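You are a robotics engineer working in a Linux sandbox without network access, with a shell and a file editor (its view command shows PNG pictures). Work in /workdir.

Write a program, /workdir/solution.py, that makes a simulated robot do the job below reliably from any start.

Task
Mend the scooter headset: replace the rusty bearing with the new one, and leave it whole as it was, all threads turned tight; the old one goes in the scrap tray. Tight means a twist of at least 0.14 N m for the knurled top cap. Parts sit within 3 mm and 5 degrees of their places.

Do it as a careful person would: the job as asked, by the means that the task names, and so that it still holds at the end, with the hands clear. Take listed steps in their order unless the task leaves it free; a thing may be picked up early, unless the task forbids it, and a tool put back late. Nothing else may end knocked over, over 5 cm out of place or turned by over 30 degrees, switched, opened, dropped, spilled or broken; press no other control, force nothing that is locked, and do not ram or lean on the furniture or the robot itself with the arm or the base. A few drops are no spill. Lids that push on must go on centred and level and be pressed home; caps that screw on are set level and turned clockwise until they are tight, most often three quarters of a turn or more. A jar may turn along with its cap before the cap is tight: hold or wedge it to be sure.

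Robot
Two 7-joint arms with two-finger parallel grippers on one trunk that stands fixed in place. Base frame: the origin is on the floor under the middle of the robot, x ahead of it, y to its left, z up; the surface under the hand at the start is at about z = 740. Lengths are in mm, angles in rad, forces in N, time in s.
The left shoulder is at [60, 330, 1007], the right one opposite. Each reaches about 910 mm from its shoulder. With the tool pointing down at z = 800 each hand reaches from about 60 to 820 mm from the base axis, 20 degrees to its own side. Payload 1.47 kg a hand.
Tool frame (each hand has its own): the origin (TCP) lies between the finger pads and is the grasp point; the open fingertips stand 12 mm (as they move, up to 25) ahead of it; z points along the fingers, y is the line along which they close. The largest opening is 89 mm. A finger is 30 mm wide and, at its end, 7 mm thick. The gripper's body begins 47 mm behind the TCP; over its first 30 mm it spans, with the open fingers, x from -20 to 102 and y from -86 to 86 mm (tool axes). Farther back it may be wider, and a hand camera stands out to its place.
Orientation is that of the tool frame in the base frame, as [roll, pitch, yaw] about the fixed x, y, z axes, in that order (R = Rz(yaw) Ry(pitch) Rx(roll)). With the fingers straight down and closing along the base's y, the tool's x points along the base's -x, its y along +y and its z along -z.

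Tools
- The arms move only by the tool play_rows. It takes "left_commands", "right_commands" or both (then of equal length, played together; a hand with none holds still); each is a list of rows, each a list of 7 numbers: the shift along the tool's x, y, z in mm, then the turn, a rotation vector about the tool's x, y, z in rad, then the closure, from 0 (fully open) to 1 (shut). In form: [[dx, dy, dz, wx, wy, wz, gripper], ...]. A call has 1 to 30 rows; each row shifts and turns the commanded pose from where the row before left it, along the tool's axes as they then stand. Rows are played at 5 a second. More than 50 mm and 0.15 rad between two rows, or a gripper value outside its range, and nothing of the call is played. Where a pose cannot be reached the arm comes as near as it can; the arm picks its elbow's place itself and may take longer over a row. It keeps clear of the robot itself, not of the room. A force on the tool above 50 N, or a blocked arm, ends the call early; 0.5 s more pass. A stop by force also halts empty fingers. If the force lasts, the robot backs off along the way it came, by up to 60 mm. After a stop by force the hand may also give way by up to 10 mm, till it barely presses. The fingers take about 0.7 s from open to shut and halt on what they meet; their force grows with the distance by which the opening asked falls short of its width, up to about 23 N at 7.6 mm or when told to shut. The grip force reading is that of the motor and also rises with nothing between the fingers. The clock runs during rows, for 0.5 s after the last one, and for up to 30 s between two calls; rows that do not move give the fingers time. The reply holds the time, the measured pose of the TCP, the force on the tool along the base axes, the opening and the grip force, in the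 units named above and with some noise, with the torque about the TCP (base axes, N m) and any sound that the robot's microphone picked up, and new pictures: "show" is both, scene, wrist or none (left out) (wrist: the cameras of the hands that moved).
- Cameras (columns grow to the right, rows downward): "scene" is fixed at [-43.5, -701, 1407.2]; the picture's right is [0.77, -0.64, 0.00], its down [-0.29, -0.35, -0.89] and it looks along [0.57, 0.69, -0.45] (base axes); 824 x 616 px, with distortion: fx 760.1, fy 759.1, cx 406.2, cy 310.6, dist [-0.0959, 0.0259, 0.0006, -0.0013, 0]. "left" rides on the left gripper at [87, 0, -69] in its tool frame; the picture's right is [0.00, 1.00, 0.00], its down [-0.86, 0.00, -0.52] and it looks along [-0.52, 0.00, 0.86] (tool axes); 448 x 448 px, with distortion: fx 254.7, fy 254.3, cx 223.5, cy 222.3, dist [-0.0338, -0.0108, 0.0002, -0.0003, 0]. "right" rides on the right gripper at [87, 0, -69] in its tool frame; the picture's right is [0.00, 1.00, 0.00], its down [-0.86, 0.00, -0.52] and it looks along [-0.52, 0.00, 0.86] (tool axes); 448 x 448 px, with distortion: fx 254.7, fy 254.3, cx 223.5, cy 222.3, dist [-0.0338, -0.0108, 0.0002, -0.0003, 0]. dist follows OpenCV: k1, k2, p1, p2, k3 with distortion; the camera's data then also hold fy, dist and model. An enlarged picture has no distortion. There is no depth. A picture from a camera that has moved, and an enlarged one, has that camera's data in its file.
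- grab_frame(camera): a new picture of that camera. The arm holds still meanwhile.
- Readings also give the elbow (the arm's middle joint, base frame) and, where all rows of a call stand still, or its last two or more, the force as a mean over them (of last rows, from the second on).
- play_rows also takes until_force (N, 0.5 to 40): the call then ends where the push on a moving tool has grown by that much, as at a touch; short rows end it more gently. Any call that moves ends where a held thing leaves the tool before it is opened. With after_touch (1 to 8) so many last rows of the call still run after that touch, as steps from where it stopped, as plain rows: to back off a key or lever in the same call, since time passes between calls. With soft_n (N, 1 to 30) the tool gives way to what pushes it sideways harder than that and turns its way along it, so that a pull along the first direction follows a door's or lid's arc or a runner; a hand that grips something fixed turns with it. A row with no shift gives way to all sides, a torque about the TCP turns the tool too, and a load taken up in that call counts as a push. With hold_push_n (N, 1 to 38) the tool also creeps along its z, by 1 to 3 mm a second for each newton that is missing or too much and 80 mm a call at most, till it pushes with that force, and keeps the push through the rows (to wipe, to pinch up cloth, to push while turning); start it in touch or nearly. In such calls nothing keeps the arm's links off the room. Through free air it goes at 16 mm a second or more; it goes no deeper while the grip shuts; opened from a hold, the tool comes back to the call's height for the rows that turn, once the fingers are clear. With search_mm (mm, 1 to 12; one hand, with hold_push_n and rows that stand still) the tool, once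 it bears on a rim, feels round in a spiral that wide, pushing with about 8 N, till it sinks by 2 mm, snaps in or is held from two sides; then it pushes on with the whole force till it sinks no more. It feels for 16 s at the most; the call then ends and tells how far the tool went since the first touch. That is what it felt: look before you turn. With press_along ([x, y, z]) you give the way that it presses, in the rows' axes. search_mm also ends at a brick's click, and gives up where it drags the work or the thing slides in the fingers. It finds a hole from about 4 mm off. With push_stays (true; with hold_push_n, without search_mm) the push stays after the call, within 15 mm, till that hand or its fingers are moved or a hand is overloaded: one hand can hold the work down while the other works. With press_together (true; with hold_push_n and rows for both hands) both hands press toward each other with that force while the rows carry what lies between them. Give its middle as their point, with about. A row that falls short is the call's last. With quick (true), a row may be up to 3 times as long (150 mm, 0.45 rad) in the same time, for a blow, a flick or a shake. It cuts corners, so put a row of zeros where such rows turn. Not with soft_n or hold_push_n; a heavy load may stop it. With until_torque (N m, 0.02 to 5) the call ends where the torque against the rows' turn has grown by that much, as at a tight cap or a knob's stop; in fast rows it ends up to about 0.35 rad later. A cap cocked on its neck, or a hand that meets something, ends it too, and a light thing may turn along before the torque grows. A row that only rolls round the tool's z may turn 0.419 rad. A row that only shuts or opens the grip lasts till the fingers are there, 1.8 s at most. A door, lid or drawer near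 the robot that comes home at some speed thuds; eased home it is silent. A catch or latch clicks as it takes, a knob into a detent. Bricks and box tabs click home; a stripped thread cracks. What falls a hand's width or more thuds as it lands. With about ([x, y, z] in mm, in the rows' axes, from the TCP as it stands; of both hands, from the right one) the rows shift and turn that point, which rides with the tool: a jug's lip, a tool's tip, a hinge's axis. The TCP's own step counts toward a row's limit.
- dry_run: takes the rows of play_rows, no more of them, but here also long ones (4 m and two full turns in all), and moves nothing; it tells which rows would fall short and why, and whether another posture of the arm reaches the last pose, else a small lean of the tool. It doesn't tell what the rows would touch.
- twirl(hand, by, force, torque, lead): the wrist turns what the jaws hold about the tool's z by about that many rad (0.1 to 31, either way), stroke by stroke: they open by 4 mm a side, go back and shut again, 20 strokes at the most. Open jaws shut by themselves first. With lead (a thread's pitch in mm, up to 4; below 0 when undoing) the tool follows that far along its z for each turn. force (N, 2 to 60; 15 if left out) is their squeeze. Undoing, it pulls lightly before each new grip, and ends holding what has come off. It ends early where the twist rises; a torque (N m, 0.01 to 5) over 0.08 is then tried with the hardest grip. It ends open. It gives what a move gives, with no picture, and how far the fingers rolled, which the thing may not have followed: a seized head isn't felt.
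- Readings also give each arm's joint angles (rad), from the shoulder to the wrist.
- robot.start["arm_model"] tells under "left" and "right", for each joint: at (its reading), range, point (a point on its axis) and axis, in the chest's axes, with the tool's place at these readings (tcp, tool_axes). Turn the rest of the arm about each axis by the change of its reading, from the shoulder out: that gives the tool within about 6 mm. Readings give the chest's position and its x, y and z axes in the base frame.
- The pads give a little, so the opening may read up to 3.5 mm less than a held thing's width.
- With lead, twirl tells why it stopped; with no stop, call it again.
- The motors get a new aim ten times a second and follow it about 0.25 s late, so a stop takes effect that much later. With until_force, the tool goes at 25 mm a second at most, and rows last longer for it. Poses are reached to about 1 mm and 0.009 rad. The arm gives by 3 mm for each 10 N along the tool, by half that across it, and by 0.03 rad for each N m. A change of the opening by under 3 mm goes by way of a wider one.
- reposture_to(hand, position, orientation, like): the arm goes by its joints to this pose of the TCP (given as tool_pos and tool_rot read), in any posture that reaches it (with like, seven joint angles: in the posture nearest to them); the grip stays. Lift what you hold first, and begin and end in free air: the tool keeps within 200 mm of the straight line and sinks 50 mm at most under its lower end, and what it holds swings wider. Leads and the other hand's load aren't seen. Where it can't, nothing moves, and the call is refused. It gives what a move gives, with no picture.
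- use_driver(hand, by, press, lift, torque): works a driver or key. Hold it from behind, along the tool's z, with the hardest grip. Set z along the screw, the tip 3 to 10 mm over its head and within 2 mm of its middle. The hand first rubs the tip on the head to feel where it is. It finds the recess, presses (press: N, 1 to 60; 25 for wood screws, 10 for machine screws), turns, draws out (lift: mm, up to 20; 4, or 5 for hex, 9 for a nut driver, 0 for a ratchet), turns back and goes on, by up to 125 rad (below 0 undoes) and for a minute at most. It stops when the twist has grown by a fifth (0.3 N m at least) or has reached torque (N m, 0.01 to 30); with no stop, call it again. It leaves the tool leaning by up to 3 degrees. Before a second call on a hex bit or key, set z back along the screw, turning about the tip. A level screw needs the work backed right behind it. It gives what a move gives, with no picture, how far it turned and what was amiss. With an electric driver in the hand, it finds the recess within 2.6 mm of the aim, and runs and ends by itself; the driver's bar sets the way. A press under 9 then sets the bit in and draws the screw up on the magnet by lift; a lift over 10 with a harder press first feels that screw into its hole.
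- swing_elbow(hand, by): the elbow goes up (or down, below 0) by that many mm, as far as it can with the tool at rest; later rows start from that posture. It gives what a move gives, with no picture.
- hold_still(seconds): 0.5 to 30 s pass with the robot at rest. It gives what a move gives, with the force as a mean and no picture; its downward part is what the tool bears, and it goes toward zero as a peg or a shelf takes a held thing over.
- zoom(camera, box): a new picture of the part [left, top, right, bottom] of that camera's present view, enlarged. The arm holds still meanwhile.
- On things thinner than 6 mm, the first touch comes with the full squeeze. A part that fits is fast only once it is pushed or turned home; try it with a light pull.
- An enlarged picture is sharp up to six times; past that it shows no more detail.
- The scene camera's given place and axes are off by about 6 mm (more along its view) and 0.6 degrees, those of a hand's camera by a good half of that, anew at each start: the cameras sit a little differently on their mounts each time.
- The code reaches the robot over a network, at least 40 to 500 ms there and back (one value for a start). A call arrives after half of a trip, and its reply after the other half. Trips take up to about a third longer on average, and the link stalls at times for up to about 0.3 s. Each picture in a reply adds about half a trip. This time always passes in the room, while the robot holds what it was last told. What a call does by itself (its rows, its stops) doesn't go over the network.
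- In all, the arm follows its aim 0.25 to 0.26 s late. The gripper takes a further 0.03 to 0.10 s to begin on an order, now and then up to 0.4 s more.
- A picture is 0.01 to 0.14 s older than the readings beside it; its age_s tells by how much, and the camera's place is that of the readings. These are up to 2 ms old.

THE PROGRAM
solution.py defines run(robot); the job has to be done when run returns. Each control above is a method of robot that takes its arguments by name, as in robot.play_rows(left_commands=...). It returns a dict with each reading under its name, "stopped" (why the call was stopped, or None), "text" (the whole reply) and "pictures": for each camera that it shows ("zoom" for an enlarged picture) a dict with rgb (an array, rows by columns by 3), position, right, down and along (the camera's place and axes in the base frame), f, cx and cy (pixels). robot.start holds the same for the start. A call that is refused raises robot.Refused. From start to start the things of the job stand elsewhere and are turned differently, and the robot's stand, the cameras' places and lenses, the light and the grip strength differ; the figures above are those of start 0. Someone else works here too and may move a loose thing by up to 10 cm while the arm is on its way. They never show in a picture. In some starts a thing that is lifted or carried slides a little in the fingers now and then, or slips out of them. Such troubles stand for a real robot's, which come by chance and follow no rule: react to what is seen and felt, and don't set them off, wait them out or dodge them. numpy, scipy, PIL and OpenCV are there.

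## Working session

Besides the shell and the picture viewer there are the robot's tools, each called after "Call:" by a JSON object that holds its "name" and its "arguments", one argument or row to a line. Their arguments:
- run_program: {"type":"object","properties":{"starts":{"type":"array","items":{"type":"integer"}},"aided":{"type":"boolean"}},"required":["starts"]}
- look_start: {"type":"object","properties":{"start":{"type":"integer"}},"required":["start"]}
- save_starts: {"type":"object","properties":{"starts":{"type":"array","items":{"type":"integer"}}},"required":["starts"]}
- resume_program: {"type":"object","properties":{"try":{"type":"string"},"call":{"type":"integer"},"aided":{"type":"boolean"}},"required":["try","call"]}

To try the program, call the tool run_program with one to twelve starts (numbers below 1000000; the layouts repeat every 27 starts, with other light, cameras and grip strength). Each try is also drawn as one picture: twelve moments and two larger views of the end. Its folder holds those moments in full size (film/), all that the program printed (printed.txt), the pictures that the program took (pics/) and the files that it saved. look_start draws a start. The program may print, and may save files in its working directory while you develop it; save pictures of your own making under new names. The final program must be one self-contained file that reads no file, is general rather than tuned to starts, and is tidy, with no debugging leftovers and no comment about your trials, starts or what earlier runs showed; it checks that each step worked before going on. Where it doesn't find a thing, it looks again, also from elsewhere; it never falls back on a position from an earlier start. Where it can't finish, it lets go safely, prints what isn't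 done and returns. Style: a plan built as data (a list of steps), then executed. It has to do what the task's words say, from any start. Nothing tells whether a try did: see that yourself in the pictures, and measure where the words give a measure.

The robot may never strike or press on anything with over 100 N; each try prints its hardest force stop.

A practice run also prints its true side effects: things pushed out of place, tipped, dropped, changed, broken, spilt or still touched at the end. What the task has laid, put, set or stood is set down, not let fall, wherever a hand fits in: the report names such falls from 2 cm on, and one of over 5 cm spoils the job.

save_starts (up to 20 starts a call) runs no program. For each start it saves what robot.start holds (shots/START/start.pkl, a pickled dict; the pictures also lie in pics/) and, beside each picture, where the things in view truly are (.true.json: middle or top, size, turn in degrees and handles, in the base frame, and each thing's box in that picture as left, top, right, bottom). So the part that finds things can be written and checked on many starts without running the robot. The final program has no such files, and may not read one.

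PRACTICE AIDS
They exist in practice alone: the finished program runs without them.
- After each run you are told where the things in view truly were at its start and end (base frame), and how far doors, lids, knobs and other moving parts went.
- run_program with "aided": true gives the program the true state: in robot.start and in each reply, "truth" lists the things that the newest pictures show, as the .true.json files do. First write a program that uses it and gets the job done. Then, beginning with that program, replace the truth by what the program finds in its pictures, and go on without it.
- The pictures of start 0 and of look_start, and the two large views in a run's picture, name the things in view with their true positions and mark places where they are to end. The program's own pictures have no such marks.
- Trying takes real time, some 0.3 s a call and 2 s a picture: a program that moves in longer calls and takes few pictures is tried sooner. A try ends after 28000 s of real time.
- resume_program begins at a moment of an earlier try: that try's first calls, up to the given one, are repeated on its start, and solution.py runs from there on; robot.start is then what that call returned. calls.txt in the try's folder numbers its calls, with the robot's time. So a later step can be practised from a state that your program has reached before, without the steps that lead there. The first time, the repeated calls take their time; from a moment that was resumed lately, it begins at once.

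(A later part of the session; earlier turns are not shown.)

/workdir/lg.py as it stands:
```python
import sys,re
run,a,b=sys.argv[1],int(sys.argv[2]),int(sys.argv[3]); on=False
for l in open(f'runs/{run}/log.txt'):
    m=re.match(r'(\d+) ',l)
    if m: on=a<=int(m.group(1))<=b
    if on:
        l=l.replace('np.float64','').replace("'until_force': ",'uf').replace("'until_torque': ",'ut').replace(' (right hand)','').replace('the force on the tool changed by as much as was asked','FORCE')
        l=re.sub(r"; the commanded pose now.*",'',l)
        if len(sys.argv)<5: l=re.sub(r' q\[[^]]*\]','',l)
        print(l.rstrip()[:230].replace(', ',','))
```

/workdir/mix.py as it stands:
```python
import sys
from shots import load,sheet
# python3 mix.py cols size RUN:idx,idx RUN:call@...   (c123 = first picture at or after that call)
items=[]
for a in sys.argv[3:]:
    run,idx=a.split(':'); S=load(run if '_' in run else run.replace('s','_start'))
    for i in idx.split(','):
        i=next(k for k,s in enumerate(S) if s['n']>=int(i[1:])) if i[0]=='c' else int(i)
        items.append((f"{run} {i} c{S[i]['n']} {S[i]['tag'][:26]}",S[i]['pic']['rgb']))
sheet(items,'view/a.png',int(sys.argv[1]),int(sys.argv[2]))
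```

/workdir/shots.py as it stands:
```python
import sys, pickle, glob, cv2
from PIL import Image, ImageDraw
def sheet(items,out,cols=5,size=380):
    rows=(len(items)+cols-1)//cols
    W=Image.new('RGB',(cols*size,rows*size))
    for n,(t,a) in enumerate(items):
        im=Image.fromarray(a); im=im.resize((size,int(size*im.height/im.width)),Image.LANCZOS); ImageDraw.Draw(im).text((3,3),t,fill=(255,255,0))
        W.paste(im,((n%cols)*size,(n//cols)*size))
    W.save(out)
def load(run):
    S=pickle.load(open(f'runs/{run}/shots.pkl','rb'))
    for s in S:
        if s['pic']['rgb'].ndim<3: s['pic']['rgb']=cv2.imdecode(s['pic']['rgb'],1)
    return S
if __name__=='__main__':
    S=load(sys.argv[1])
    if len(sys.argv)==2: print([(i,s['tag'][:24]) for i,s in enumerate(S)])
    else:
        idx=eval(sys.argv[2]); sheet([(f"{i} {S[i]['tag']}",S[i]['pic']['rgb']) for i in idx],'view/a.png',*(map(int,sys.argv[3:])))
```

Call:
{"name": "run_program", "arguments": {
  "starts": [317,130,131,132,133,134],
  "aided": true
}}

```text
start 317: the program ran to its end; ended at 1500 s after 849 calls; force stops 0; side effects: none; picture: runs/032_start317/film.png
truly, at the start (base frame, mm): new bearing middle [461.0, 116.0, 766.0], turned -90.0 degrees; black dust cover middle [621.0, -34.0, 993.0], turned -90.0 degrees; gold headset spacer middle [621.0, -34.0, 1004.0], turned -90.0 degrees; purple headset spacer middle [621.0, -34.0, 1013.0], turned -90.0 degrees; orange bar clamp middle [621.0, -39.0, 1038.0], turned -90.0 degrees; knurled top cap middle [621.0, -34.0, 1059.0], turned -90.0 degrees; rusty bearing middle [621.0, -34.0, 981.0], turned -90.0 degrees; scrap tray top [583.0, 139.0, 756.0], turned 42.0 degrees
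truly, at the end (base frame, mm): new bearing middle [621.0, -34.0, 981.0], turned -90.0 degrees; black dust cover middle [621.0, -33.0, 993.0], turned 115.0 degrees; gold headset spacer middle [621.0, -34.0, 1003.0], turned -90.0 degrees; purple headset spacer middle [621.0, -34.0, 1013.0], turned -90.0 degrees; orange bar clamp middle [621.0, -40.0, 1038.0], turned -90.0 degrees; knurled top cap middle [621.0, -34.0, 1064.0], turned -37.0 degrees; rusty bearing middle [578.0, 148.0, 760.0], turned -81.0 degrees; scrap tray top [577.0, 148.0, 756.0], turned 38.0 degrees; teal scooter middle [621.0, -244.0, 906.0], turned -90.0 degrees
  ! call 21 t25.3 calibrate:top<find_headset: the views of the top cap do not agree
  DROP call 258 dust cover
  ! call 258 t473.4 put_aside:dust: dropped
    locate 264-268 dust cover wall 27 tilt 0/28 sure False; miss [-0.3,-0.3,-10.5]
    locate 274-278 dust cover wall 21 tilt 0/31 sure False; miss [0.2,-1.4,-11.5]
    locate 284-288 dust cover wall 21 tilt 0/32 sure False; miss [-0.7,0.0,-11.5]
    locate 294-298 dust cover wall 17 tilt 0/35 sure False; miss [-1.0,-0.6,-12.5]
    locate 306-313 dust cover wall 37 tilt 180/180 sure False; miss [0.8,-0.2,0.5]
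    locate 319-327 dust cover wall 37 tilt 180/180 sure False; miss [-0.1,0.3,0.5]
    locate 333-337 dust cover wall 37 tilt 180/180 sure False; miss [-0.1,-0.7,0.5]
    locate 343-347 dust cover wall 37 tilt 180/180 sure False; miss [0.1,-0.0,0.5]
    locate 353-357 dust cover wall 37 tilt 180/180 sure False; miss [0.3,-0.8,0.5]
  ! call 433 t816.3 locate:dust<_told:dust: the dust cover is not to be found
    truth [564.0, 109.0, 761.0]
    locate 435-449 dust cover wall 37 tilt 180/180 sure False; miss [0.2,-0.7,0.5]
    locate 455-459 dust cover wall 50 tilt 180/180 sure False; miss [0.0,-1.4,0.5]
    locate 474-479 dust cover wall -128 tilt 180/180 sure False; miss [0.7,-1.4,0.5]
  DROP call 534 centring ring
  ! call 534 t997.1 put_aside:centring: dropped
    locate 540-551 centring ring wall 43 tilt 0/0 sure True; miss [0.8,-0.2,0.7]
  DROP call 586 rusty bearing
  ! call 586 t1085.2 scrap:rusty: dropped
    locate 592-602 rusty bearing wall 11 tilt 0/0 sure True; miss [1.0,-0.9,0.7]
    locate 608-612 rusty bearing wall 49 tilt 0/0 sure True; miss [0.3,-0.3,0.7]
The headset is mended.
calls 849 pics 125 t 1500.0

start 130: the program ran to its end; ended at 2279 s after 1453 calls; force stops 0; side effects: none; picture: runs/032_start130/film.png
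truly, at the start (base frame, mm): new bearing middle [411.0, 116.0, 766.0], turned -90.0 degrees; black dust cover middle [571.0, -34.0, 993.0], turned -90.0 degrees; gold headset spacer middle [571.0, -34.0, 1004.0], turned -90.0 degrees; purple headset spacer middle [571.0, -34.0, 1013.0], turned -90.0 degrees; orange bar clamp middle [571.0, -39.0, 1038.0], turned -90.0 degrees; knurled top cap middle [571.0, -33.0, 1059.0], turned -90.0 degrees; rusty bearing middle [571.0, -34.0, 981.0], turned -90.0 degrees; scrap tray top [553.0, 122.0, 756.0], turned -83.0 degrees
truly, at the end (base frame, mm): new bearing middle [571.0, -33.0, 981.0], turned -97.0 degrees; black dust cover middle [571.0, -33.0, 993.0], turned -89.0 degrees; gold headset spacer middle [571.0, -33.0, 1003.0], turned 48.0 degrees; purple headset spacer middle [571.0, -34.0, 1013.0], turned -89.0 degrees; orange bar clamp middle [571.0, -39.0, 1038.0], turned -89.0 degrees; knurled top cap middle [420.0, -45.0, 764.0], turned 10.0 degrees; rusty bearing middle [554.0, 123.0, 760.0], turned -121.0 degrees; scrap tray top [553.0, 122.0, 756.0], turned -83.0 degrees; teal scooter middle [571.0, -244.0, 906.0], turned -90.0 degrees
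ap wall -128 tilt 0/42 sure False; miss [-1.5,9.4,7.2]
    locate 935-939 top cap wall -95 tilt 0/42 sure False; miss [-1.8,9.8,7.2]
    locate 954-958 top cap wall -174 tilt 0/42 sure False; miss [-1.7,10.2,7.2]
    locate 973-977 top cap wall -225 tilt 0/42 sure False; miss [-2.2,11.1,7.2]
    locate 992-996 top cap wall -284 tilt 0/42 sure False; miss [-1.3,9.9,7.2]
    locate 1009-1013 top cap wall -341 tilt 0/42 sure False; miss [-1.9,10.0,7.2]
    locate 1028-1032 top cap wall -82 tilt 0/42 sure False; miss [-1.2,9.6,7.2]
    locate 1047-1051 top cap wall -396 tilt 0/42 sure False; miss [-0.6,9.7,7.2]
    locate 1065-1069 top cap wall -456 tilt 0/42 sure False; miss [-0.3,10.2,7.2]
    locate 1081-1085 top cap wall -126 tilt 0/42 sure True; miss [-2.1,10.0,7.2]
  ! call 1095 t1751.2 see_in_hand:top<take:top: the top cap does not sit right in the fingers
    locate 1102-1106 top cap wall -125 tilt 0/42 sure False; miss [-1.6,10.6,7.2]
    locate 1120-1124 top cap wall -126 tilt 0/42 sure False; miss [-1.5,9.2,7.2]
    locate 1136-1140 top cap wall -94 tilt 0/42 sure False; miss [-1.0,9.0,7.2]
    locate 1154-1158 top cap wall -172 tilt 0/42 sure False; miss [-1.7,10.1,7.2]
    locate 1171-1175 top cap wall -226 tilt 0/42 sure False; miss [-2.3,10.7,7.2]
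    locate 1187-1191 top cap wall -282 tilt 0/42 sure False; miss [-2.3,9.5,7.2]
    locate 1205-1209 top cap wall -340 tilt 0/42 sure True; miss [-2.1,10.0,7.2]
  ! call 1244 t1970.1 thread_on:top<bring:top: the top cap does not go on
    locate 1254-1258 top cap wall -128 tilt 0/42 sure False; miss [-1.4,8.7,7.2]
    locate 1271-1275 top cap wall -124 tilt 0/41 sure False; miss [-1.6,9.5,7.2]
    locate 1290-1294 top cap wall -96 tilt 0/42 sure False; miss [-2.2,10.2,7.2]
    locate 1308-1312 top cap wall -172 tilt 0/42 sure False; miss [-2.1,10.1,7.2]
    locate 1327-1331 top cap wall -224 tilt 0/42 sure True; miss [-1.6,10.3,7.2]
  ! call 1341 t2116.5 see_in_hand:top<take:top: the top cap does not sit right in the fingers
    locate 1348-1352 top cap wall -127 tilt 0/42 sure False; miss [-2.1,9.2,7.2]
    locate 1365-1369 top cap wall -126 tilt 0/42 sure False; miss [-1.0,9.3,7.2]
    locate 1384-1388 top cap wall -95 tilt 0/42 sure False; miss [-2.0,10.1,7.2]
    locate 1401-1405 top cap wall -172 tilt 0/42 sure True; miss [-2.0,10.0,7.2]
  ! call 1440 t2256.4 thread_on:top<bring:top: the top cap does not go on
Stopped because the top cap does not go on. Not done: cap
calls 1453 pics 136 t 2278.7

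start 131: the program ran to its end; ended at 1622 s after 639 calls; force stops 0; side effects: dust cover on the floor; picture: runs/032_start131/film.png
truly, at the start (base frame, mm): new bearing middle [461.0, 116.0, 766.0], turned -90.0 degrees; black dust cover middle [621.0, -34.0, 993.0], turned -90.0 degrees; gold headset spacer middle [621.0, -34.0, 1004.0], turned -90.0 degrees; purple headset spacer middle [621.0, -34.0, 1013.0], turned -90.0 degrees; orange bar clamp middle [621.0, -39.0, 1038.0], turned -90.0 degrees; knurled top cap middle [621.0, -33.0, 1059.0], turned -90.0 degrees; rusty bearing middle [621.0, -34.0, 981.0], turned -90.0 degrees; scrap tray top [606.0, 176.0, 756.0], turned 90.0 degrees
truly, at the end (base frame, mm): new bearing middle [460.0, 115.0, 766.0], turned -90.0 degrees; blue centring ring middle [621.0, -34.0, 987.0], turned -90.0 degrees; black dust cover middle [-536.0, 456.0, 6.0], turned -62.0 degrees; gold headset spacer middle [471.0, 45.0, 757.0], turned -90.0 degrees; purple headset spacer middle [474.0, -178.0, 757.0], turned -59.0 degrees; orange bar clamp middle [475.0, -260.0, 772.0], turned -90.0 degrees; knurled top cap middle [469.0, 221.0, 765.0], turned 22.0 degrees; rusty bearing middle [621.0, -34.0, 981.0], turned -90.0 degrees; scrap tray top [606.0, 176.0, 756.0], turned 90.0 degrees; teal scooter middle [621.0, -244.0, 906.0], turned -90.0 degrees
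  DROP call 186 purple spacer
  ! call 186 t372.2 put_aside:purple: dropped
    locate 192-196 purple spacer wall 19 tilt 0/0 sure True; miss [1.3,-1.1,-0.5]
    locate 202-206 purple spacer wall 49 tilt 0/0 sure True; miss [1.1,-1.0,-0.5]
  ! call 263 t520.2 go<put_aside:dust: the dust cover slipped in the fingers
  ! call 333 t710.4 locate:dust<_told:dust: the dust cover is not to be found
    truth [-536.0, 456.0, 6.0]
  ! call 411 t972.0 locate:dust<_told:dust: the dust cover is not to be found
    truth [-536.0, 456.0, 6.0]
  ! call 489 t1170.0 locate:dust<_told:dust: the dust cover is not to be found
    truth [-536.0, 456.0, 6.0]
  ! call 560 t1423.2 locate:dust<_told:dust: the dust cover is not to be found
    truth [-536.0, 456.0, 6.0]
  ! call 634 t1614.4 locate:dust<_told:dust: the dust cover is not to be found
    truth [-536.0, 456.0, 6.0]
Stopped because the dust cover is not to be found. Not done: take off the dust cover; take off the centring ring; put the rusty bearing in the scrap tray; fit the new bearing; fit the centring ring; fit the dust cover; fit the gold spacer; fit the purple spacer; fit the bar clamp; cap
calls 639 pics 140 t 1622.0

start 132: the program ran to its end; ended at 1511 s after 772 calls; force stops 0; side effects: none; picture: runs/032_start132/film.png
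truly, at the start (base frame, mm): new bearing middle [411.0, 166.0, 766.0], turned -90.0 degrees; black dust cover middle [571.0, 16.0, 993.0], turned -90.0 degrees; gold headset spacer middle [571.0, 16.0, 1004.0], turned -90.0 degrees; purple headset spacer middle [571.0, 16.0, 1013.0], turned -90.0 degrees; orange bar clamp middle [571.0, 11.0, 1038.0], turned -90.0 degrees; knurled top cap middle [571.0, 16.0, 1059.0], turned -90.0 degrees; rusty bearing middle [571.0, 16.0, 981.0], turned -90.0 degrees; scrap tray top [418.0, -31.0, 756.0], turned 89.0 degrees; teal scooter middle [571.0, -194.0, 906.0], turned -90.0 degrees
truly, at the end (base frame, mm): new bearing middle [411.0, 166.0, 766.0], turned -90.0 degrees; black dust cover middle [418.0, -281.0, 757.0], turned -92.0 degrees; gold headset spacer middle [423.0, 221.0, 757.0], turned -90.0 degrees; purple headset spacer middle [422.0, -220.0, 757.0], turned -109.0 degrees; orange bar clamp middle [425.0, 293.0, 772.0], turned -90.0 degrees; knurled top cap middle [420.0, -163.0, 765.0], turned 14.0 degrees; rusty bearing middle [450.0, -74.0, 777.0], turned -90.0 degrees; scrap tray top [408.0, -33.0, 756.0], turned 90.0 degrees; teal scooter middle [571.0, -193.0, 906.0], turned -90.0 degrees
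  DROP call 192 purple spacer
  ! call 192 t342.9 put_aside:purple: dropped
    locate 198-205 purple spacer wall 30 tilt 0/180 sure True; miss [0.3,0.6,-0.2]
    locate 211-219 purple spacer wall 49 tilt 0/180 sure True; miss [0.2,0.2,-0.2]
  DROP call 301 centring ring
  ! call 301 t521.6 put_aside:centring: dropped
    locate 307-311 centring ring wall 22 tilt 0/0 sure True; miss [0.2,0.6,0.5]
    locate 318-322 centring ring wall 24 tilt 0/0 sure True; miss [0.6,1.2,0.5]
    locate 329-333 centring ring wall 45 tilt 0/0 sure True; miss [0.0,1.0,0.5]
    locate 342-353 centring ring wall 38 tilt 0/0 sure True; miss [0.4,1.1,0.5]
  DROP call 387 rusty bearing
  ! call 387 t653.5 scrap:rusty: dropped
    locate 392-396 rusty bearing wall 19 tilt 0/35 sure False; miss [1.1,-1.1,-10.5]
    locate 402-406 rusty bearing wall 20 tilt 0/34 sure False; miss [1.0,0.5,-10.5]
    locate 412-416 rusty bearing wall 21 tilt 0/33 sure False; miss [0.0,0.5,-10.5]
    locate 422-426 rusty bearing wall 21 tilt 0/33 sure False; miss [-0.1,-0.5,-10.5]
    locate 439-447 rusty bearing wall 17 tilt 0/33 sure False; miss [1.2,0.0,-10.5]
  ! call 516 t937.6 locate:rusty<_told:rusty: the rusty bearing is not to be found
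    truth [450.0, -74.0, 777.0]
  ! call 581 t1057.5 locate:rusty<_told:rusty: the rusty bearing is not to be found
    truth [450.0, -74.0, 777.0]
  ! call 643 t1217.9 locate:rusty<_told:rusty: the rusty bearing is not to be found
    truth [450.0, -74.0, 777.0]
  ! call 709 t1349.5 locate:rusty<_told:rusty: the rusty bearing is not to be found
    truth [450.0, -74.0, 777.0]
  ! call 767 t1504.4 locate:rusty<_told:rusty: the rusty bearing is not to be found
    truth [450.0, -74.0, 777.0]
Stopped because the rusty bearing is not to be found. Not done: put the rusty bearing in the scrap tray; fit the new bearing; fit the centring ring; fit the dust cover; fit the gold spacer; fit the purple spacer; fit the bar clamp; cap
calls 772 pics 141 t 1510.7

start 133: the program ran to its end; ended at 1222 s after 616 calls; force stops 0; side effects: none; picture: runs/032_start133/film.png
truly, at the start (base frame, mm): new bearing middle [311.0, 166.0, 766.0], turned -90.0 degrees; black dust cover middle [471.0, 16.0, 993.0], turned -90.0 degrees; gold headset spacer middle [471.0, 16.0, 1004.0], turned -90.0 degrees; purple headset spacer middle [471.0, 16.0, 1013.0], turned -90.0 degrees; orange bar clamp middle [471.0, 11.0, 1038.0], turned -90.0 degrees; knurled top cap middle [471.0, 16.0, 1059.0], turned -90.0 degrees; rusty bearing middle [471.0, 16.0, 981.0], turned -90.0 degrees; scrap tray top [300.0, 58.0, 756.0], turned -171.0 degrees; teal scooter middle [471.0, -194.0, 906.0], turned -90.0 degrees
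truly, at the end (base frame, mm): new bearing middle [471.0, 17.0, 981.0], turned -101.0 degrees; black dust cover middle [471.0, 17.0, 993.0], turned -104.0 degrees; gold headset spacer middle [470.0, 17.0, 1003.0], turned -89.0 degrees; purple headset spacer middle [471.0, 17.0, 1013.0], turned -87.0 degrees; orange bar clamp middle [471.0, 12.0, 1038.0], turned -90.0 degrees; knurled top cap middle [471.0, 17.0, 1064.0], turned -32.0 degrees; rusty bearing middle [299.0, 58.0, 760.0], turned -88.0 degrees; scrap tray top [300.0, 58.0, 756.0], turned -171.0 degrees; teal scooter middle [471.0, -193.0, 906.0], turned -90.0 degrees
    locate 170-178 bar clamp wall -270 tilt 0/0 sure True; miss [2.0,7.0,-0.2]
  DROP call 194 purple spacer
  ! call 194 t413.5 put_aside:purple: dropped
    locate 200-204 purple spacer wall 29 tilt 0/0 sure True; miss [1.6,0.8,-0.4]
    locate 210-214 purple spacer wall 47 tilt 0/0 sure True; miss [1.6,0.6,-0.4]
  DROP call 306 centring ring
  ! call 306 t650.3 put_aside:centring: dropped
    locate 312-316 centring ring wall 22 tilt 0/0 sure True; miss [1.3,0.9,0.3]
    locate 322-330 centring ring wall 49 tilt 0/0 sure True; miss [1.6,0.8,0.3]
  DROP call 362 rusty bearing
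  ! call 362 t765.1 scrap:rusty: dropped
    locate 550-554 bar clamp wall -272 tilt 0/0 sure True; miss [2.0,7.1,-0.2]
The headset is mended.
calls 616 pics 76 t 1221.6

start 134: the program ran to its end; ended at 1071 s after 615 calls; force stops 0; side effects: rusty bearing was dropped, not set down; picture: runs/032_start134/film.png
truly, at the start (base frame, mm): new bearing middle [361.0, 166.0, 766.0], turned -90.0 degrees; black dust cover middle [521.0, 16.0, 993.0], turned -90.0 degrees; gold headset spacer middle [521.0, 16.0, 1004.0], turned -90.0 degrees; purple headset spacer middle [521.0, 16.0, 1013.0], turned -90.0 degrees; orange bar clamp middle [521.0, 11.0, 1038.0], turned -90.0 degrees; knurled top cap middle [521.0, 16.0, 1059.0], turned -90.0 degrees; rusty bearing middle [521.0, 16.0, 981.0], turned -90.0 degrees; scrap tray top [479.0, 178.0, 756.0], turned 163.0 degrees; teal scooter middle [521.0, -194.0, 906.0], turned -90.0 degrees
truly, at the end (base frame, mm): new bearing middle [521.0, 16.0, 981.0], turned -110.0 degrees; black dust cover middle [521.0, 16.0, 993.0], turned -83.0 degrees; gold headset spacer middle [521.0, 16.0, 1003.0], turned -41.0 degrees; purple headset spacer middle [521.0, 16.0, 1013.0], turned -91.0 degrees; orange bar clamp middle [521.0, 10.0, 1038.0], turned -90.0 degrees; knurled top cap middle [521.0, 16.0, 1064.0], turned -38.0 degrees; rusty bearing middle [479.0, 178.0, 760.0], turned -146.0 degrees; scrap tray top [479.0, 177.0, 756.0], turned 164.0 degrees; teal scooter middle [521.0, -194.0, 906.0], turned -90.0 degrees
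  DROP call 214 gold spacer
  ! call 214 t407.7 put_aside:gold: dropped
    locate 220-224 gold spacer wall 24 tilt 0/0 sure True; miss [1.7,0.1,-0.2]
    locate 230-234 gold spacer wall 51 tilt 0/0 sure True; miss [1.4,-0.3,-0.2]
  DROP call 269 dust cover
  ! call 269 t508.8 put_aside:dust: dropped
    locate 275-279 dust cover wall 21 tilt 0/36 sure False; miss [0.0,-0.3,-12.8]
    locate 285-289 dust cover wall 19 tilt 0/41 sure False; miss [0.5,-0.5,-13.8]
    locate 295-299 dust cover wall 18 tilt 0/42 sure False; miss [0.5,-0.1,-13.8]
    locate 305-312 dust cover wall 28 tilt 0/29 sure True; miss [1.6,-0.7,-0.8]
  DROP call 369 rusty bearing
  ! call 369 t684.0 scrap:rusty: dropped
    locate 375-379 rusty bearing wall 31 tilt 0/0 sure True; miss [1.1,-0.4,0.4]
    locate 385-389 rusty bearing wall 52 tilt 0/0 sure True; miss [0.9,-0.6,0.4]
The headset is mended.
calls 615 pics 77 t 1071.0
```

```bash
cd /workdir; python3 lg.py 032_start134 366 415 | cut -c1-190; echo; python3 lg.py 032_start132 396 403 | cut -c1-190;  python3 lg.py 032_start317 14 22 | grep -v "^[0-9]* t" | cut -c1-190
```

```text
366 t678.3 lift_off:rusty<pull_off:rusty 21 {uf8} p[522.9,9.7,1098.8] h90.5 w40.7 F[-0.11,-0.01,-0.26] T-0.01
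368 t682.4 go<scrap:rusty 16  p[498.8,138.4,927.2] h30.0 w40.7 F[0.17,-0.24,-0.67] T-0.01
      option (60,[41.5,45.0,-15.0,18.0],[502.0,143.1,898.7],30,[0.0,0.0,0.0],None) cpu 0.0
369 t684.0 scrap:rusty 3  p[498.8,138.4,927.2] h30.0 w58.5 F[0.11,-0.03,-0.08] T-0.01 ['heard: thud']
  DROP call 369 rusty bearing
!!! dropped
370 t685.2 recover 3  p[498.8,138.4,927.2] h30.0 w58.5 F[0.09,-0.09,-0.1] T0.02
371 t686.5 recover:rusty 3  p[498.8,138.4,927.2] h30.0 w59.6 F[-0.09,0.06,-0.2] T-0.01
372 t689.0 recover:rusty 9 {uf10} p[496.5,140.2,955.9] h30.0 w59.6 F[-0.38,-0.2,-0.22] T-0.01
374 t693.0 go<look_at_headset:rusty 15  p[522.7,-42.4,1115.1] h90.3 w59.6 F[-0.39,-0.26,0.19] T0.0
375 PIC 41 look_at_headset:rusty<note_loss:rusty
      fit_circles [523.22,15.48,1056.93] d[0.2,0.1,-0.0] share 0.85
      fit_circles [523.22,15.48,1056.93] d[0.0,0.0,-0.0] share 0.85
      spots rusty bearing
376 t694.9 locate:rusty<_told:rusty 3  p[522.6,-42.4,1115.1] h90.3 w88.5 F[0.04,0.16,0.09] T0.0
378 t700.6 go<inspect 23  p[506.7,143.6,823.6] h0.2 w88.5 F[0.27,0.45,-0.17] T0.02
      option (43,[88.5,45.0,-15.0,0.0],[504.2,141.5,804.9],0,[0.0,0.0,0.0],None) cpu 0.1
379 PIC 42 inspect<locate:rusty
      spots rusty bearing [507.2,143.5,764.9]
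      fit_circles [507.02,143.64,764.25] d[-0.1,0.1,-0.7] share 0.76
      make_out rusty bearing [507.1,143.6,760.4] axis[0.0,0.0,1.0] lugsFalse sure True
    locate 375-379 rusty bearing wall 31 tilt 0/0 sure True; miss [1.1,-0.4,0.4]
380 t702.9 draw_from_wall:rusty<pick_up:rusty 3  p[506.5,143.7,823.6] h0.4 w2.9 F[0.14,-0.09,0.16] T0.0
382 t705.2 go<draw_from_wall:rusty 7  p[500.1,140.3,831.8] h20.0 w2.9 F[-0.09,0.18,0.09] T0.0
      option (35,[2.0,45.0,-15.0,0.0],[507.1,143.6,758.4],20,[-0.0,-0.0,-45.0],None) cpu 0.0
383 t708.2 draw_from_wall:rusty<pick_up:rusty 7 {uf5} p[500.7,141.4,786.6] h20.0 w2.9 F[0.33,-0.24,-0.33] T0.0
384 t711.3 draw_from_wall:rusty<pick_up:rusty 12 {uf6} p[471.8,176.7,787.6] h20.0 w2.9 F[0.02,0.2,-0.15] T0.01
385 t713.2 draw_from_wall:rusty<pick_up:rusty 6  p[471.9,176.8,832.3] h20.0 w2.9 F[0.16,0.01,-0.13] T0.0
386 t715.3 locate:rusty<_told:rusty 3  p[472.0,176.8,832.1] h20.0 w88.6 F[0.07,-0.04,0.12] T0.02
388 t717.8 go<inspect 7  p[483.9,174.4,823.8] h0.3 w88.6 F[-0.23,0.09,0.09] T0.0
      option (43,[88.6,45.0,-15.0,0.0],[482.8,173.8,804.9],0,[0.0,0.0,0.0],None) cpu 0.1
389 PIC 43 inspect<locate:rusty
      spots rusty bearing [482.8,171.8,764.9]
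      fit_circles [482.91,172.39,764.83] d[0.1,0.6,-0.1] share 0.87
      make_out rusty bearing [482.9,172.4,760.4] axis[0.0,0.0,1.0] lugsFalse sure True
    locate 385-389 rusty bearing wall 52 tilt 0/0 sure True; miss [0.9,-0.6,0.4]
391 t720.8 go<pick_up:rusty 7  p[478.6,169.7,822.6] h19.9 w88.6 F[-0.02,0.09,-0.13] T0.0
      option (21,[41.5,45.0,-15.0,18.0],[482.9,172.4,760.1],20,[-0.0,-0.0,-35.0],None) cpu 0.3
392 t722.3 pick_up:rusty<take:rusty 3  p[478.5,169.7,822.6] h19.9 w59.9 F[0.04,0.34,-0.06] T-0.02
393 t724.8 close_on:rusty<pick_up:rusty 6 {uf7} p[475.9,169.3,787.5] h19.9 w59.9 F[0.01,0.05,0.15] T-0.03
394 t726.1 close_on:rusty<pick_up:rusty 3  p[476.6,170.1,787.5] h20.4 w59.9 F[0.03,-0.08,0.1] T0.0
395 t727.8 close_on:rusty<pick_up:rusty 3  p[476.6,170.2,787.9] h20.4 w41.0 F[-0.04,-0.14,0.14] T0.03
396 t730.5 pick_up:rusty<take:rusty 10 {uf12} p[476.8,170.7,822.8] h20.4 w41.0 F[-0.01,-0.01,-0.46] T0.02
397 PIC 44 see_in_hand:rusty<take:rusty
      fit_circles [483.56,172.18,800.28] d[0.9,-0.4,0.1] share 0.53
399 t733.3 go<scrap:rusty 6  p[477.0,170.4,867.3] h19.9 w41.0 F[0.09,-0.09,-0.21] T0.0
      option (21,[41.5,45.0,-15.0,12.0],[482.0,172.8,760.1],20,[-0.0,-0.0,-80.0],None) cpu 0.0
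400 PIC 45 scrap:rusty
      tray_corners [480.6,176.6,775.8] [129.9,100.1]
401 PIC 46 see_in_hand:rusty<scrap:rusty
      fit_circles [483.39,171.97,844.89] d[0.6,-0.6,0.2] share 0.48
402 t735.7 scrap:rusty 4  p[474.6,174.3,817.5] h20.0 w41.0 F[0.01,0.03,-0.3] T0.05
403 t738.9 scrap:rusty 15 {uf2.5} p[472.9,176.2,788.0] h19.8 w41.0 F[-0.3,-0.1,0.8] T-0.01 ["stopped in row 12: FORCE
404 t740.0 scrap:rusty 2  p[473.1,176.1,788.0] h19.8 w41.0 F[-0.17,-0.15,0.51] T-0.02
405 t741.5 scrap:rusty 3  p[474.1,175.6,788.0] h19.8 w53.2 F[-0.03,0.0,-0.09] T-0.02
406 t743.8 scrap:rusty 8  p[473.3,176.9,873.9] h19.8 w53.2 F[-0.04,0.09,0.1] T-0.04
407 PIC 47 scrap:rusty
      tray_corners [480.5,176.6,775.8] [129.5,100.1]
408 PIC 48 scrap:rusty
      fit_circles [480.22,177.54,764.85] d[-0.3,1.0,-0.1] share 0.86
409 t746.4 locate:new<_told:new 3  p[473.3,176.9,873.8] h19.8 w88.8 F[0.05,0.04,0.0] T0.05
411 t752.2 go<inspect 24  p[366.1,165.8,818.8] h90.4 w88.8 F[0.2,-0.28,-0.5] T-0.02
      option (16,[88.8,45.0,-15.0,0.0],[362.8,165.8,800.9],90,[0.0,0.0,0.0],None) cpu 0.1
412 PIC 49 inspect<locate:new
      spots new bearing [361.8,165.8,760.9]
      fit_circles [362.48,165.43,770.26] d[0.6,-0.4,9.3] share 0.83
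      make_out new bearing [362.5,165.5,766.4] axis[0.0,0.0,1.0] lugsFalse sure True
    locate 408-412 new bearing wall -45 tilt 0/0 sure True; miss [1.5,-0.5,0.4]
414 t755.3 go<pick_up:new 7  p[362.8,160.9,828.0] h110.3 w88.8 F[-0.05,0.16,-0.43] T0.0
      option (6,[41.5,45.0,-15.0,18.0],[362.5,165.5,765.6],110,[-0.0,-0.0,-35.0],None) cpu 0.3
415 t757.1 pick_up:new<take:new 3  p[362.5,160.5,827.9] h110.3 w59.8 F[-0.1,0.05,-0.1] T0.01

396 PIC 43 inspect<locate:rusty
      spots rusty bearing [450.3,-58.6,765.0]
      fit_circles [450.1,-60.19,762.59] d[-0.2,-1.6,-2.4] share 0.37
      make_out rusty bearing [450.1,-60.1,760.5] axis[0.0,0.0,1.0] lugsFalse sure False
    locate 392-396 rusty bearing wall 19 tilt 0/35 sure False; miss [1.1,-1.1,-10.5]
397 t667.5 draw_from_wall:rusty<pick_up:rusty 3  p[446.5,-61.2,822.9] h59.8 w0.9 F[-0.02,0.16,-0.06] T-0.02
399 t669.5 go<draw_from_wall:rusty 7  p[448.4,-63.5,831.8] h80.1 w0.9 F[0.08,0.13,-0.08] T0.01
      option (25,[2.0,45.0,-15.0,0.0],[450.1,-60.1,758.5],80,[-0.0,-0.0,-45.0],None) cpu 0.0
400 t671.8 draw_from_wall:rusty<pick_up:rusty 7 {uf5} p[448.7,-64.4,800.6] h79.7 w0.9 F[-0.5,0.5,-0.3] T0.04 ["stopped in row 5: FORCE
401 t672.7 draw_from_wall:rusty<pick_up:rusty 2  p[448.7,-64.3,800.6] h79.7 w0.9 F[-0.32,0.3,0.15] T-0.01
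402 t674.5 draw_from_wall:rusty<pick_up:rusty 6  p[449.5,-63.3,845.0] h79.7 w0.9 F[-0.05,-0.04,0.23] T0.0
403 t676.2 locate:rusty<_told:rusty 3  p[449.5,-63.3,844.9] h79.7 w88.7 F[-0.06,0.05,0.11] T0.02
15 PIC 4 calibrate:top<find_headset
17 PIC 5 calibrate:top<find_headset
19 PIC 6 calibrate:top<find_headset
21 PIC 7 calibrate:top<find_headset
      fit_circles [619.02,-33.76,1075.28] d[0.4,-0.4,0.1] share 0.56
      fit_circles [619.33,-31.9,1073.63] d[0.7,1.5,-1.5] share 0.70
      fit_circles [627.8,-33.69,1079.95] d[9.2,-0.3,4.8] share 0.47
      fit_circles [623.96,-32.24,1072.48] d[5.3,1.2,-2.7] share 0.64
      fit_circles [622.07,-31.14,1073.74] d[3.4,2.3,-1.4] share 0.77
      solve_mount [3.18 1.72 3.95] [-0.04 -0.02  0.07] [ 621.97  -34.69 1071.19] miss 0.80
      fit_circles [622.09,-34.43,1069.85] d[0.1,0.3,-1.3] share 0.63
      fit_circles [621.8,-34.84,1070.56] d[-0.2,-0.1,-0.6] share 0.64
      fit_circles [624.48,-35.43,1075.75] d[2.5,-0.7,4.6] share 0.42
      fit_circles [621.59,-34.71,1070.09] d[-0.4,-0.0,-1.1] share 0.67
      fit_circles [624.13,-33.53,1074.61] d[2.2,1.2,3.4] share 0.60
      solve_mount [3.4  2.12 6.21] [-0.09 -0.07  0.22] [ 622.03  -34.62 1069.99] miss 0.57
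      fit_circles [622.07,-34.39,1067.41] d[0.0,0.2,-2.6] share 0.61
      fit_circles [622.66,-32.87,1072.51] d[0.6,1.8,2.5] share 0.53
      fit_circles [623.51,-35.0,1073.25] d[1.5,-0.4,3.3] share 0.48
      fit_circles [621.61,-34.72,1068.07] d[-0.4,-0.1,-1.9] share 0.64
      fit_circles [620.46,-35.46,1068.21] d[-1.6,-0.8,-1.8] share 0.82
      solve_mount [2.89 2.25 6.06] [-0.02 -0.03  0.06] [ 621.82  -34.31 1069.99] miss 0.99
!!! the views of the top cap do not agree
```

```bash
cd /workdir; grep -n '!!!' runs/032_start130/log.txt | head -4; python3 mix.py 5 370 032s317:c268,c298,c313 032s132:c396,c426,c447 032s134:c279,c312 032s130:c939,c958,c977,c1085,c1209,c1095,c1331
```

```text
253:!!! dropped
349:!!! dropped
489:!!! the rusty bearing slipped in the fingers
510:!!! dropped
```

View /workdir/view/a.png

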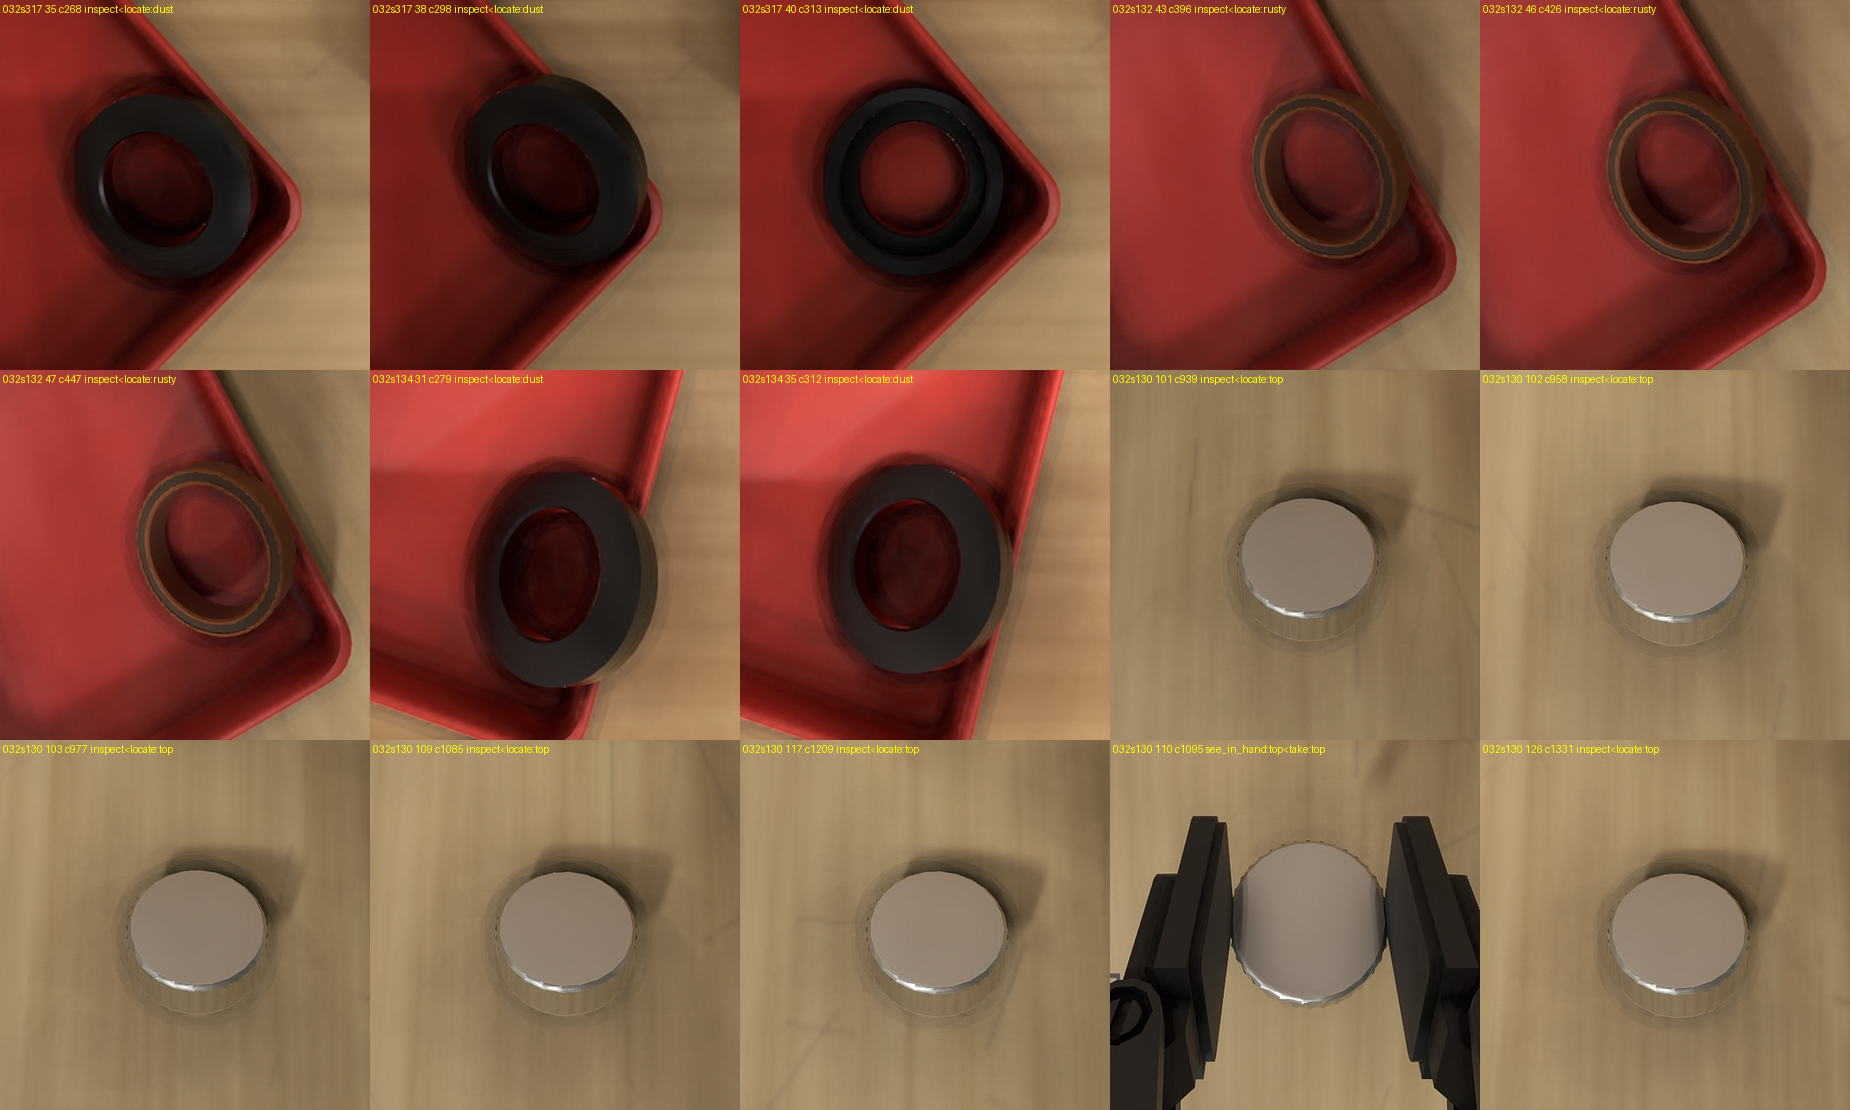

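```bash
cd /workdir; for s in 317 130 133; do echo == $s; n=$(grep "DROP call.*rusty" runs/032_start$s/log.txt | awk '{print $3}'); python3 lg.py 032_start$s $((n-1)) $((n+75)) | grep -v "fit_circles\|spots\|PIC\|option\|ease_arm\|recover" | grep "rusty" | cut -c1-150 | head -42; done; cat runs/032_start134/printed.txt | tail -5; ls runs/032_start134
```

```text
== 317
585 t1083.7 go<scrap:rusty 14  p[568.3,92.6,868.0] h60.0 w41.0 F[0.05,-0.35,-0.55] T-0.02
586 t1085.2 scrap:rusty 3  p[568.2,92.7,868.0] h60.0 w59.2 F[-0.12,0.06,0.12] T0.01
  DROP call 586 rusty bearing
591 t1093.9 go<look_at_headset:rusty 14  p[621.4,-90.3,1115.2] h90.0 w59.2 F[-0.04,-0.03,0.0] T0.0
593 t1096.0 locate:rusty<_told:rusty 3  p[621.4,-90.3,1115.0] h90.0 w89.0 F[-0.06,0.04,-0.19] T0.02
      make_out rusty bearing [543.0,152.1,760.7] axis[0.0,0.0,1.0] lugsFalse sure True
    locate 592-602 rusty bearing wall 11 tilt 0/0 sure True; miss [1.0,-0.9,0.7]
603 t1115.0 draw_from_wall:rusty<pick_up:rusty 3  p[542.8,152.2,825.5] h0.1 w1.7 F[0.0,0.07,0.13] T-0.05
605 t1120.7 go<draw_from_wall:rusty 24  p[539.9,146.9,832.8] h60.0 w1.7 F[0.09,-0.05,-0.21] T-0.01
606 t1123.6 draw_from_wall:rusty<pick_up:rusty 7 {uf5} p[539.6,147.1,785.5] h60.0 w1.7 F[0.48,-0.03,-0.08] T0.01
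607 t1126.7 draw_from_wall:rusty<pick_up:rusty 12 {uf6} p[583.7,125.4,785.3] h59.9 w1.7 F[0.22,0.09,0.14] T-0.03
608 t1128.6 draw_from_wall:rusty<pick_up:rusty 6  p[583.1,125.9,830.4] h60.0 w1.7 F[-0.04,-0.06,0.21] T0.01
609 t1130.7 locate:rusty<_told:rusty 3  p[583.1,125.9,830.5] h59.9 w88.4 F[0.05,-0.21,0.07] T0.02
      make_out rusty bearing [581.3,133.7,760.7] axis[0.0,0.0,1.0] lugsFalse sure True
    locate 608-612 rusty bearing wall 49 tilt 0/0 sure True; miss [0.3,-0.3,0.7]
614 t1139.7 go<pick_up:rusty 27  p[574.0,135.4,824.6] h-10.3 w88.4 F[-0.01,0.26,0.04] T0.01
615 t1141.2 pick_up:rusty<take:rusty 3  p[574.0,135.5,824.6] h-10.3 w59.7 F[0.01,0.04,0.07] T-0.01
616 t1143.8 close_on:rusty<pick_up:rusty 6 {uf7} p[575.5,135.1,787.8] h-9.8 w59.7 F[-0.09,-0.03,-0.15] T0.0
617 t1145.4 close_on:rusty<pick_up:rusty 3  p[575.5,135.1,787.9] h-9.8 w41.6 F[-0.16,-0.18,-0.17] T-0.02
618 t1148.1 pick_up:rusty<take:rusty 10 {uf12} p[575.3,133.1,821.6] h-9.8 w41.6 F[-0.19,-0.15,-0.26] T-0.01
621 t1154.9 go<scrap:rusty 27  p[578.4,128.5,866.5] h69.9 w41.1 F[0.3,0.05,-0.55] T0.0
624 t1157.1 go<scrap:rusty 5  p[576.1,142.2,869.7] h70.2 w41.1 F[0.08,0.11,-0.48] T0.0
627 t1159.4 scrap:rusty 4  p[574.3,142.6,817.2] h69.8 w41.1 F[0.36,0.04,0.02] T0.01
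628 t1162.7 scrap:rusty 15 {uf2.5} p[575.9,143.0,788.0] h70.3 w41.1 F[-1.0,0.2,0.0] T-0.02 ["stopped in row 13: FORCE
629 t1163.8 scrap:rusty 2  p[576.0,142.9,788.0] h70.3 w41.1 F[-0.13,-0.08,0.41] T-0.02
630 t1165.3 scrap:rusty 3  p[576.0,142.9,788.0] h70.3 w53.2 F[0.02,0.21,-0.19] T0.0
631 t1167.6 scrap:rusty 8  p[576.2,141.5,872.9] h70.3 w53.2 F[0.07,-0.08,-0.05] T0.0
== 130
408 t703.5 go<scrap:rusty 14  p[515.4,143.1,904.1] h60.1 w41.4 F[-0.16,-0.2,-0.18] T-0.01
409 t704.9 scrap:rusty 3  p[515.3,143.2,904.1] h60.1 w59.5 F[-0.28,-0.15,0.09] T0.0
  DROP call 409 rusty bearing
414 t713.0 go<look_at_headset:rusty 14  p[567.2,-91.8,1114.7] h90.3 w59.5 F[-0.19,-0.12,0.12] T-0.02
416 t714.5 locate:rusty<_told:rusty 3  p[567.2,-91.7,1114.6] h90.3 w88.8 F[-0.32,-0.25,0.03] T0.03
      make_out rusty bearing [534.8,149.9,760.7] axis[0.0,0.0,1.0] lugsFalse sure True
      make_out rusty bearing [534.9,149.8,760.7] axis[0.0,0.0,1.0] lugsFalse sure True
    locate 415-422 rusty bearing wall 35 tilt 0/0 sure True; miss [-1.1,-0.2,0.7]
423 t723.9 draw_from_wall:rusty<pick_up:rusty 3  p[537.0,150.8,824.5] h0.1 w2.2 F[0.04,-0.14,-0.23] T-0.06
425 t725.9 go<draw_from_wall:rusty 7  p[527.9,147.5,833.1] h20.1 w2.2 F[0.04,0.27,0.21] T0.0
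426 t728.7 draw_from_wall:rusty<pick_up:rusty 7 {uf5} p[530.0,148.5,785.4] h20.1 w2.2 F[0.14,-0.15,-0.04] T0.04
427 t731.5 draw_from_wall:rusty<pick_up:rusty 11 {uf6} p[546.8,111.5,785.9] h20.1 w2.2 F[-0.2,-0.03,0.04] T-0.01
428 t733.2 draw_from_wall:rusty<pick_up:rusty 6  p[547.3,111.2,832.1] h20.1 w2.2 F[0.1,-0.23,0.06] T0.0
429 t735.0 locate:rusty<_told:rusty 3  p[547.3,111.2,831.7] h20.1 w88.6 F[-0.13,-0.11,-0.23] T0.0
      make_out rusty bearing [548.3,120.1,760.7] axis[0.0,0.0,1.0] lugsFalse sure True
    locate 428-432 rusty bearing wall 49 tilt 0/0 sure True; miss [-1.7,0.1,0.7]
434 t739.3 go<pick_up:rusty 6  p[543.3,119.3,823.1] h10.0 w88.6 F[0.07,0.02,0.13] T-0.01
435 t740.7 pick_up:rusty<take:rusty 3  p[543.2,119.4,823.0] h10.0 w59.8 F[0.25,0.21,-0.3] T-0.01
436 t743.0 close_on:rusty<pick_up:rusty 6 {uf7} p[542.4,118.7,787.6] h10.0 w59.8 F[0.16,-0.04,0.32] T-0.01
437 t744.4 close_on:rusty<pick_up:rusty 3  p[542.4,118.7,787.7] h10.0 w41.5 F[0.07,-0.08,-0.03] T0.02
438 t747.0 pick_up:rusty<take:rusty 10 {uf12} p[542.3,118.4,822.9] h10.0 w41.5 F[-0.08,-0.18,-0.33] T-0.03
441 t749.1 go<scrap:rusty 6  p[544.3,117.6,867.7] h10.1 w41.5 F[0.05,-0.12,-0.34] T0.01
444 t751.0 scrap:rusty 4  p[545.0,120.9,820.3] h10.1 w41.5 F[-0.22,0.23,-0.29] T0.01
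445 t754.2 scrap:rusty 15 {uf2.5} p[546.3,121.6,787.4] h10.0 w41.5 F[-0.2,0.4,0.7] T-0.03 ["stopped in row 13: FORCE
446 t755.2 scrap:rusty 2  p[546.4,121.7,787.4] h10.0 w41.5 F[-0.3,-0.11,0.32] T0.01
447 t756.5 scrap:rusty 3  p[546.4,121.6,787.4] h10.0 w53.3 F[0.3,-0.14,0.19] T-0.01
448 t758.7 scrap:rusty 8  p[545.9,120.0,871.2] h10.0 w53.3 F[-0.32,-0.18,0.08] T-0.01
== 133
361 t763.4 go<scrap:rusty 13  p[338.8,30.5,894.6] h90.2 w41.5 F[0.04,-0.01,-0.5] T0.01 ['head pan,tilt: [0.04,0.951]']
362 t765.1 scrap:rusty 3  p[339.0,30.6,894.9] h90.2 w59.6 F[0.12,-0.01,0.02] T0.0 ['head pan,tilt: [0.04,0.951]']
  DROP call 362 rusty bearing
367 t774.5 go<look_at_headset:rusty 12  p[472.0,-38.6,1113.6] h90.2 w59.6 F[0.22,0.05,0.21] T0.0 ['head pan,tilt: [0.04,0.951]']
369 t777.4 locate:rusty<_told:rusty 3  p[471.9,-38.6,1113.7] h90.2 w88.9 F[-0.07,0.03,-0.24] T0.0 ['head pan,tilt: [0.04,0.951]']
      make_out rusty bearing [356.8,-33.4,756.3] axis[0.0,0.0,1.0] lugsFalse sure True
    locate 368-378 rusty bearing wall -49 tilt 0/180 sure True; miss [0.8,0.6,0.3]
380 t798.4 go<pick_up:rusty 30  p[353.6,-25.8,960.7] h-60.3 w88.9 F[0.1,0.3,0.8] T-0.01 ['head pan,tilt: [0.04,0.951]']
381 t800.5 go<pick_up:rusty 6  p[354.2,-27.6,819.0] h-60.2 w88.9 F[0.22,0.03,-0.53] T-0.01 ['head pan,tilt: [0.04,0.951]']
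382 t802.3 pick_up:rusty<take:rusty 3  p[354.2,-27.6,819.1] h-60.2 w59.6 F[0.07,-0.12,0.05] T0.02 ['head pan,tilt: [0.04,0.951]']
383 t805.0 close_on:rusty<pick_up:rusty 6 {uf7} p[353.5,-26.9,783.7] h-59.8 w59.6 F[0.42,-0.07,-0.37] T0.0 ['head pan,tilt: [0.04,0.951]']
384 t806.6 close_on:rusty<pick_up:rusty 3  p[353.2,-27.0,783.4] h-60.0 w59.6 F[0.13,-0.02,0.26] T-0.01 ['head pan,tilt: [0.04,0.951]']
385 t808.1 close_on:rusty<pick_up:rusty 3  p[353.8,-27.4,783.5] h-60.1 w59.6 F[0.01,-0.29,0.15] T0.0 ['head pan,tilt: [0.04,0.951]']
386 t809.6 close_on:rusty<pick_up:rusty 3  p[353.9,-28.9,783.4] h-60.2 w59.6 F[-0.11,0.16,-0.4] T-0.02 ['head pan,tilt: [0.04,0.951]']
387 t811.3 close_on:rusty<pick_up:rusty 3  p[353.9,-28.7,783.5] h-60.2 w41.5 F[-0.11,0.04,0.25] T0.02 ['head pan,tilt: [0.04,0.951]']
388 t814.2 pick_up:rusty<take:rusty 10 {uf12} p[353.1,-27.3,817.5] h-60.2 w41.5 F[0.09,-0.1,-0.35] T-0.01 ['head pan,tilt: [0.04,0.951]']
391 t822.2 go<scrap:rusty 30  p[301.2,52.2,1024.3] h90.2 w41.5 F[0.4,0.1,0.2] T0.01 ['head pan,tilt: [0.04,0.951]']
392 t824.3 go<scrap:rusty 6  p[302.8,52.3,868.0] h90.0 w41.5 F[0.76,-0.56,-0.74] T-0.01 ['head pan,tilt: [0.04,0.951]']
395 t827.4 scrap:rusty 4  p[300.2,52.3,816.0] h90.0 w41.5 F[0.09,0.04,-0.51] T0.0 ['head pan,tilt: [0.04,0.951]']
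396 t830.7 scrap:rusty 15 {uf2.5} p[298.5,52.4,787.3] h90.1 w41.5 F[-0.2,-0.2,0.3] T0.02 ['head pan,tilt: [0.04,0.951]',"stopped in row 12: FORCE
397 t832.0 scrap:rusty 2  p[298.6,52.4,787.3] h90.1 w41.5 F[-0.22,0.38,0.02] T-0.02 ['head pan,tilt: [0.04,0.951]']
398 t833.9 scrap:rusty 3  p[298.6,52.4,787.4] h90.1 w53.8 F[-0.03,0.11,-0.03] T0.0 ['head pan,tilt: [0.04,0.951]']
399 t836.4 scrap:rusty 8  p[299.8,53.2,872.4] h90.1 w53.8 F[-0.3,0.06,0.17] T0.03 ['head pan,tilt: [0.04,0.951]']
  ! call 369 t684.0 scrap:rusty: dropped
    locate 375-379 rusty bearing wall 31 tilt 0/0 sure True; miss [1.1,-0.4,0.4]
    locate 385-389 rusty bearing wall 52 tilt 0/0 sure True; miss [0.9,-0.6,0.4]
The headset is mended.
calls 615 pics 77 t 1071.0
calls.txt
film
film.png
log.txt
pics
printed.txt
shots.pkl
solution.py
```

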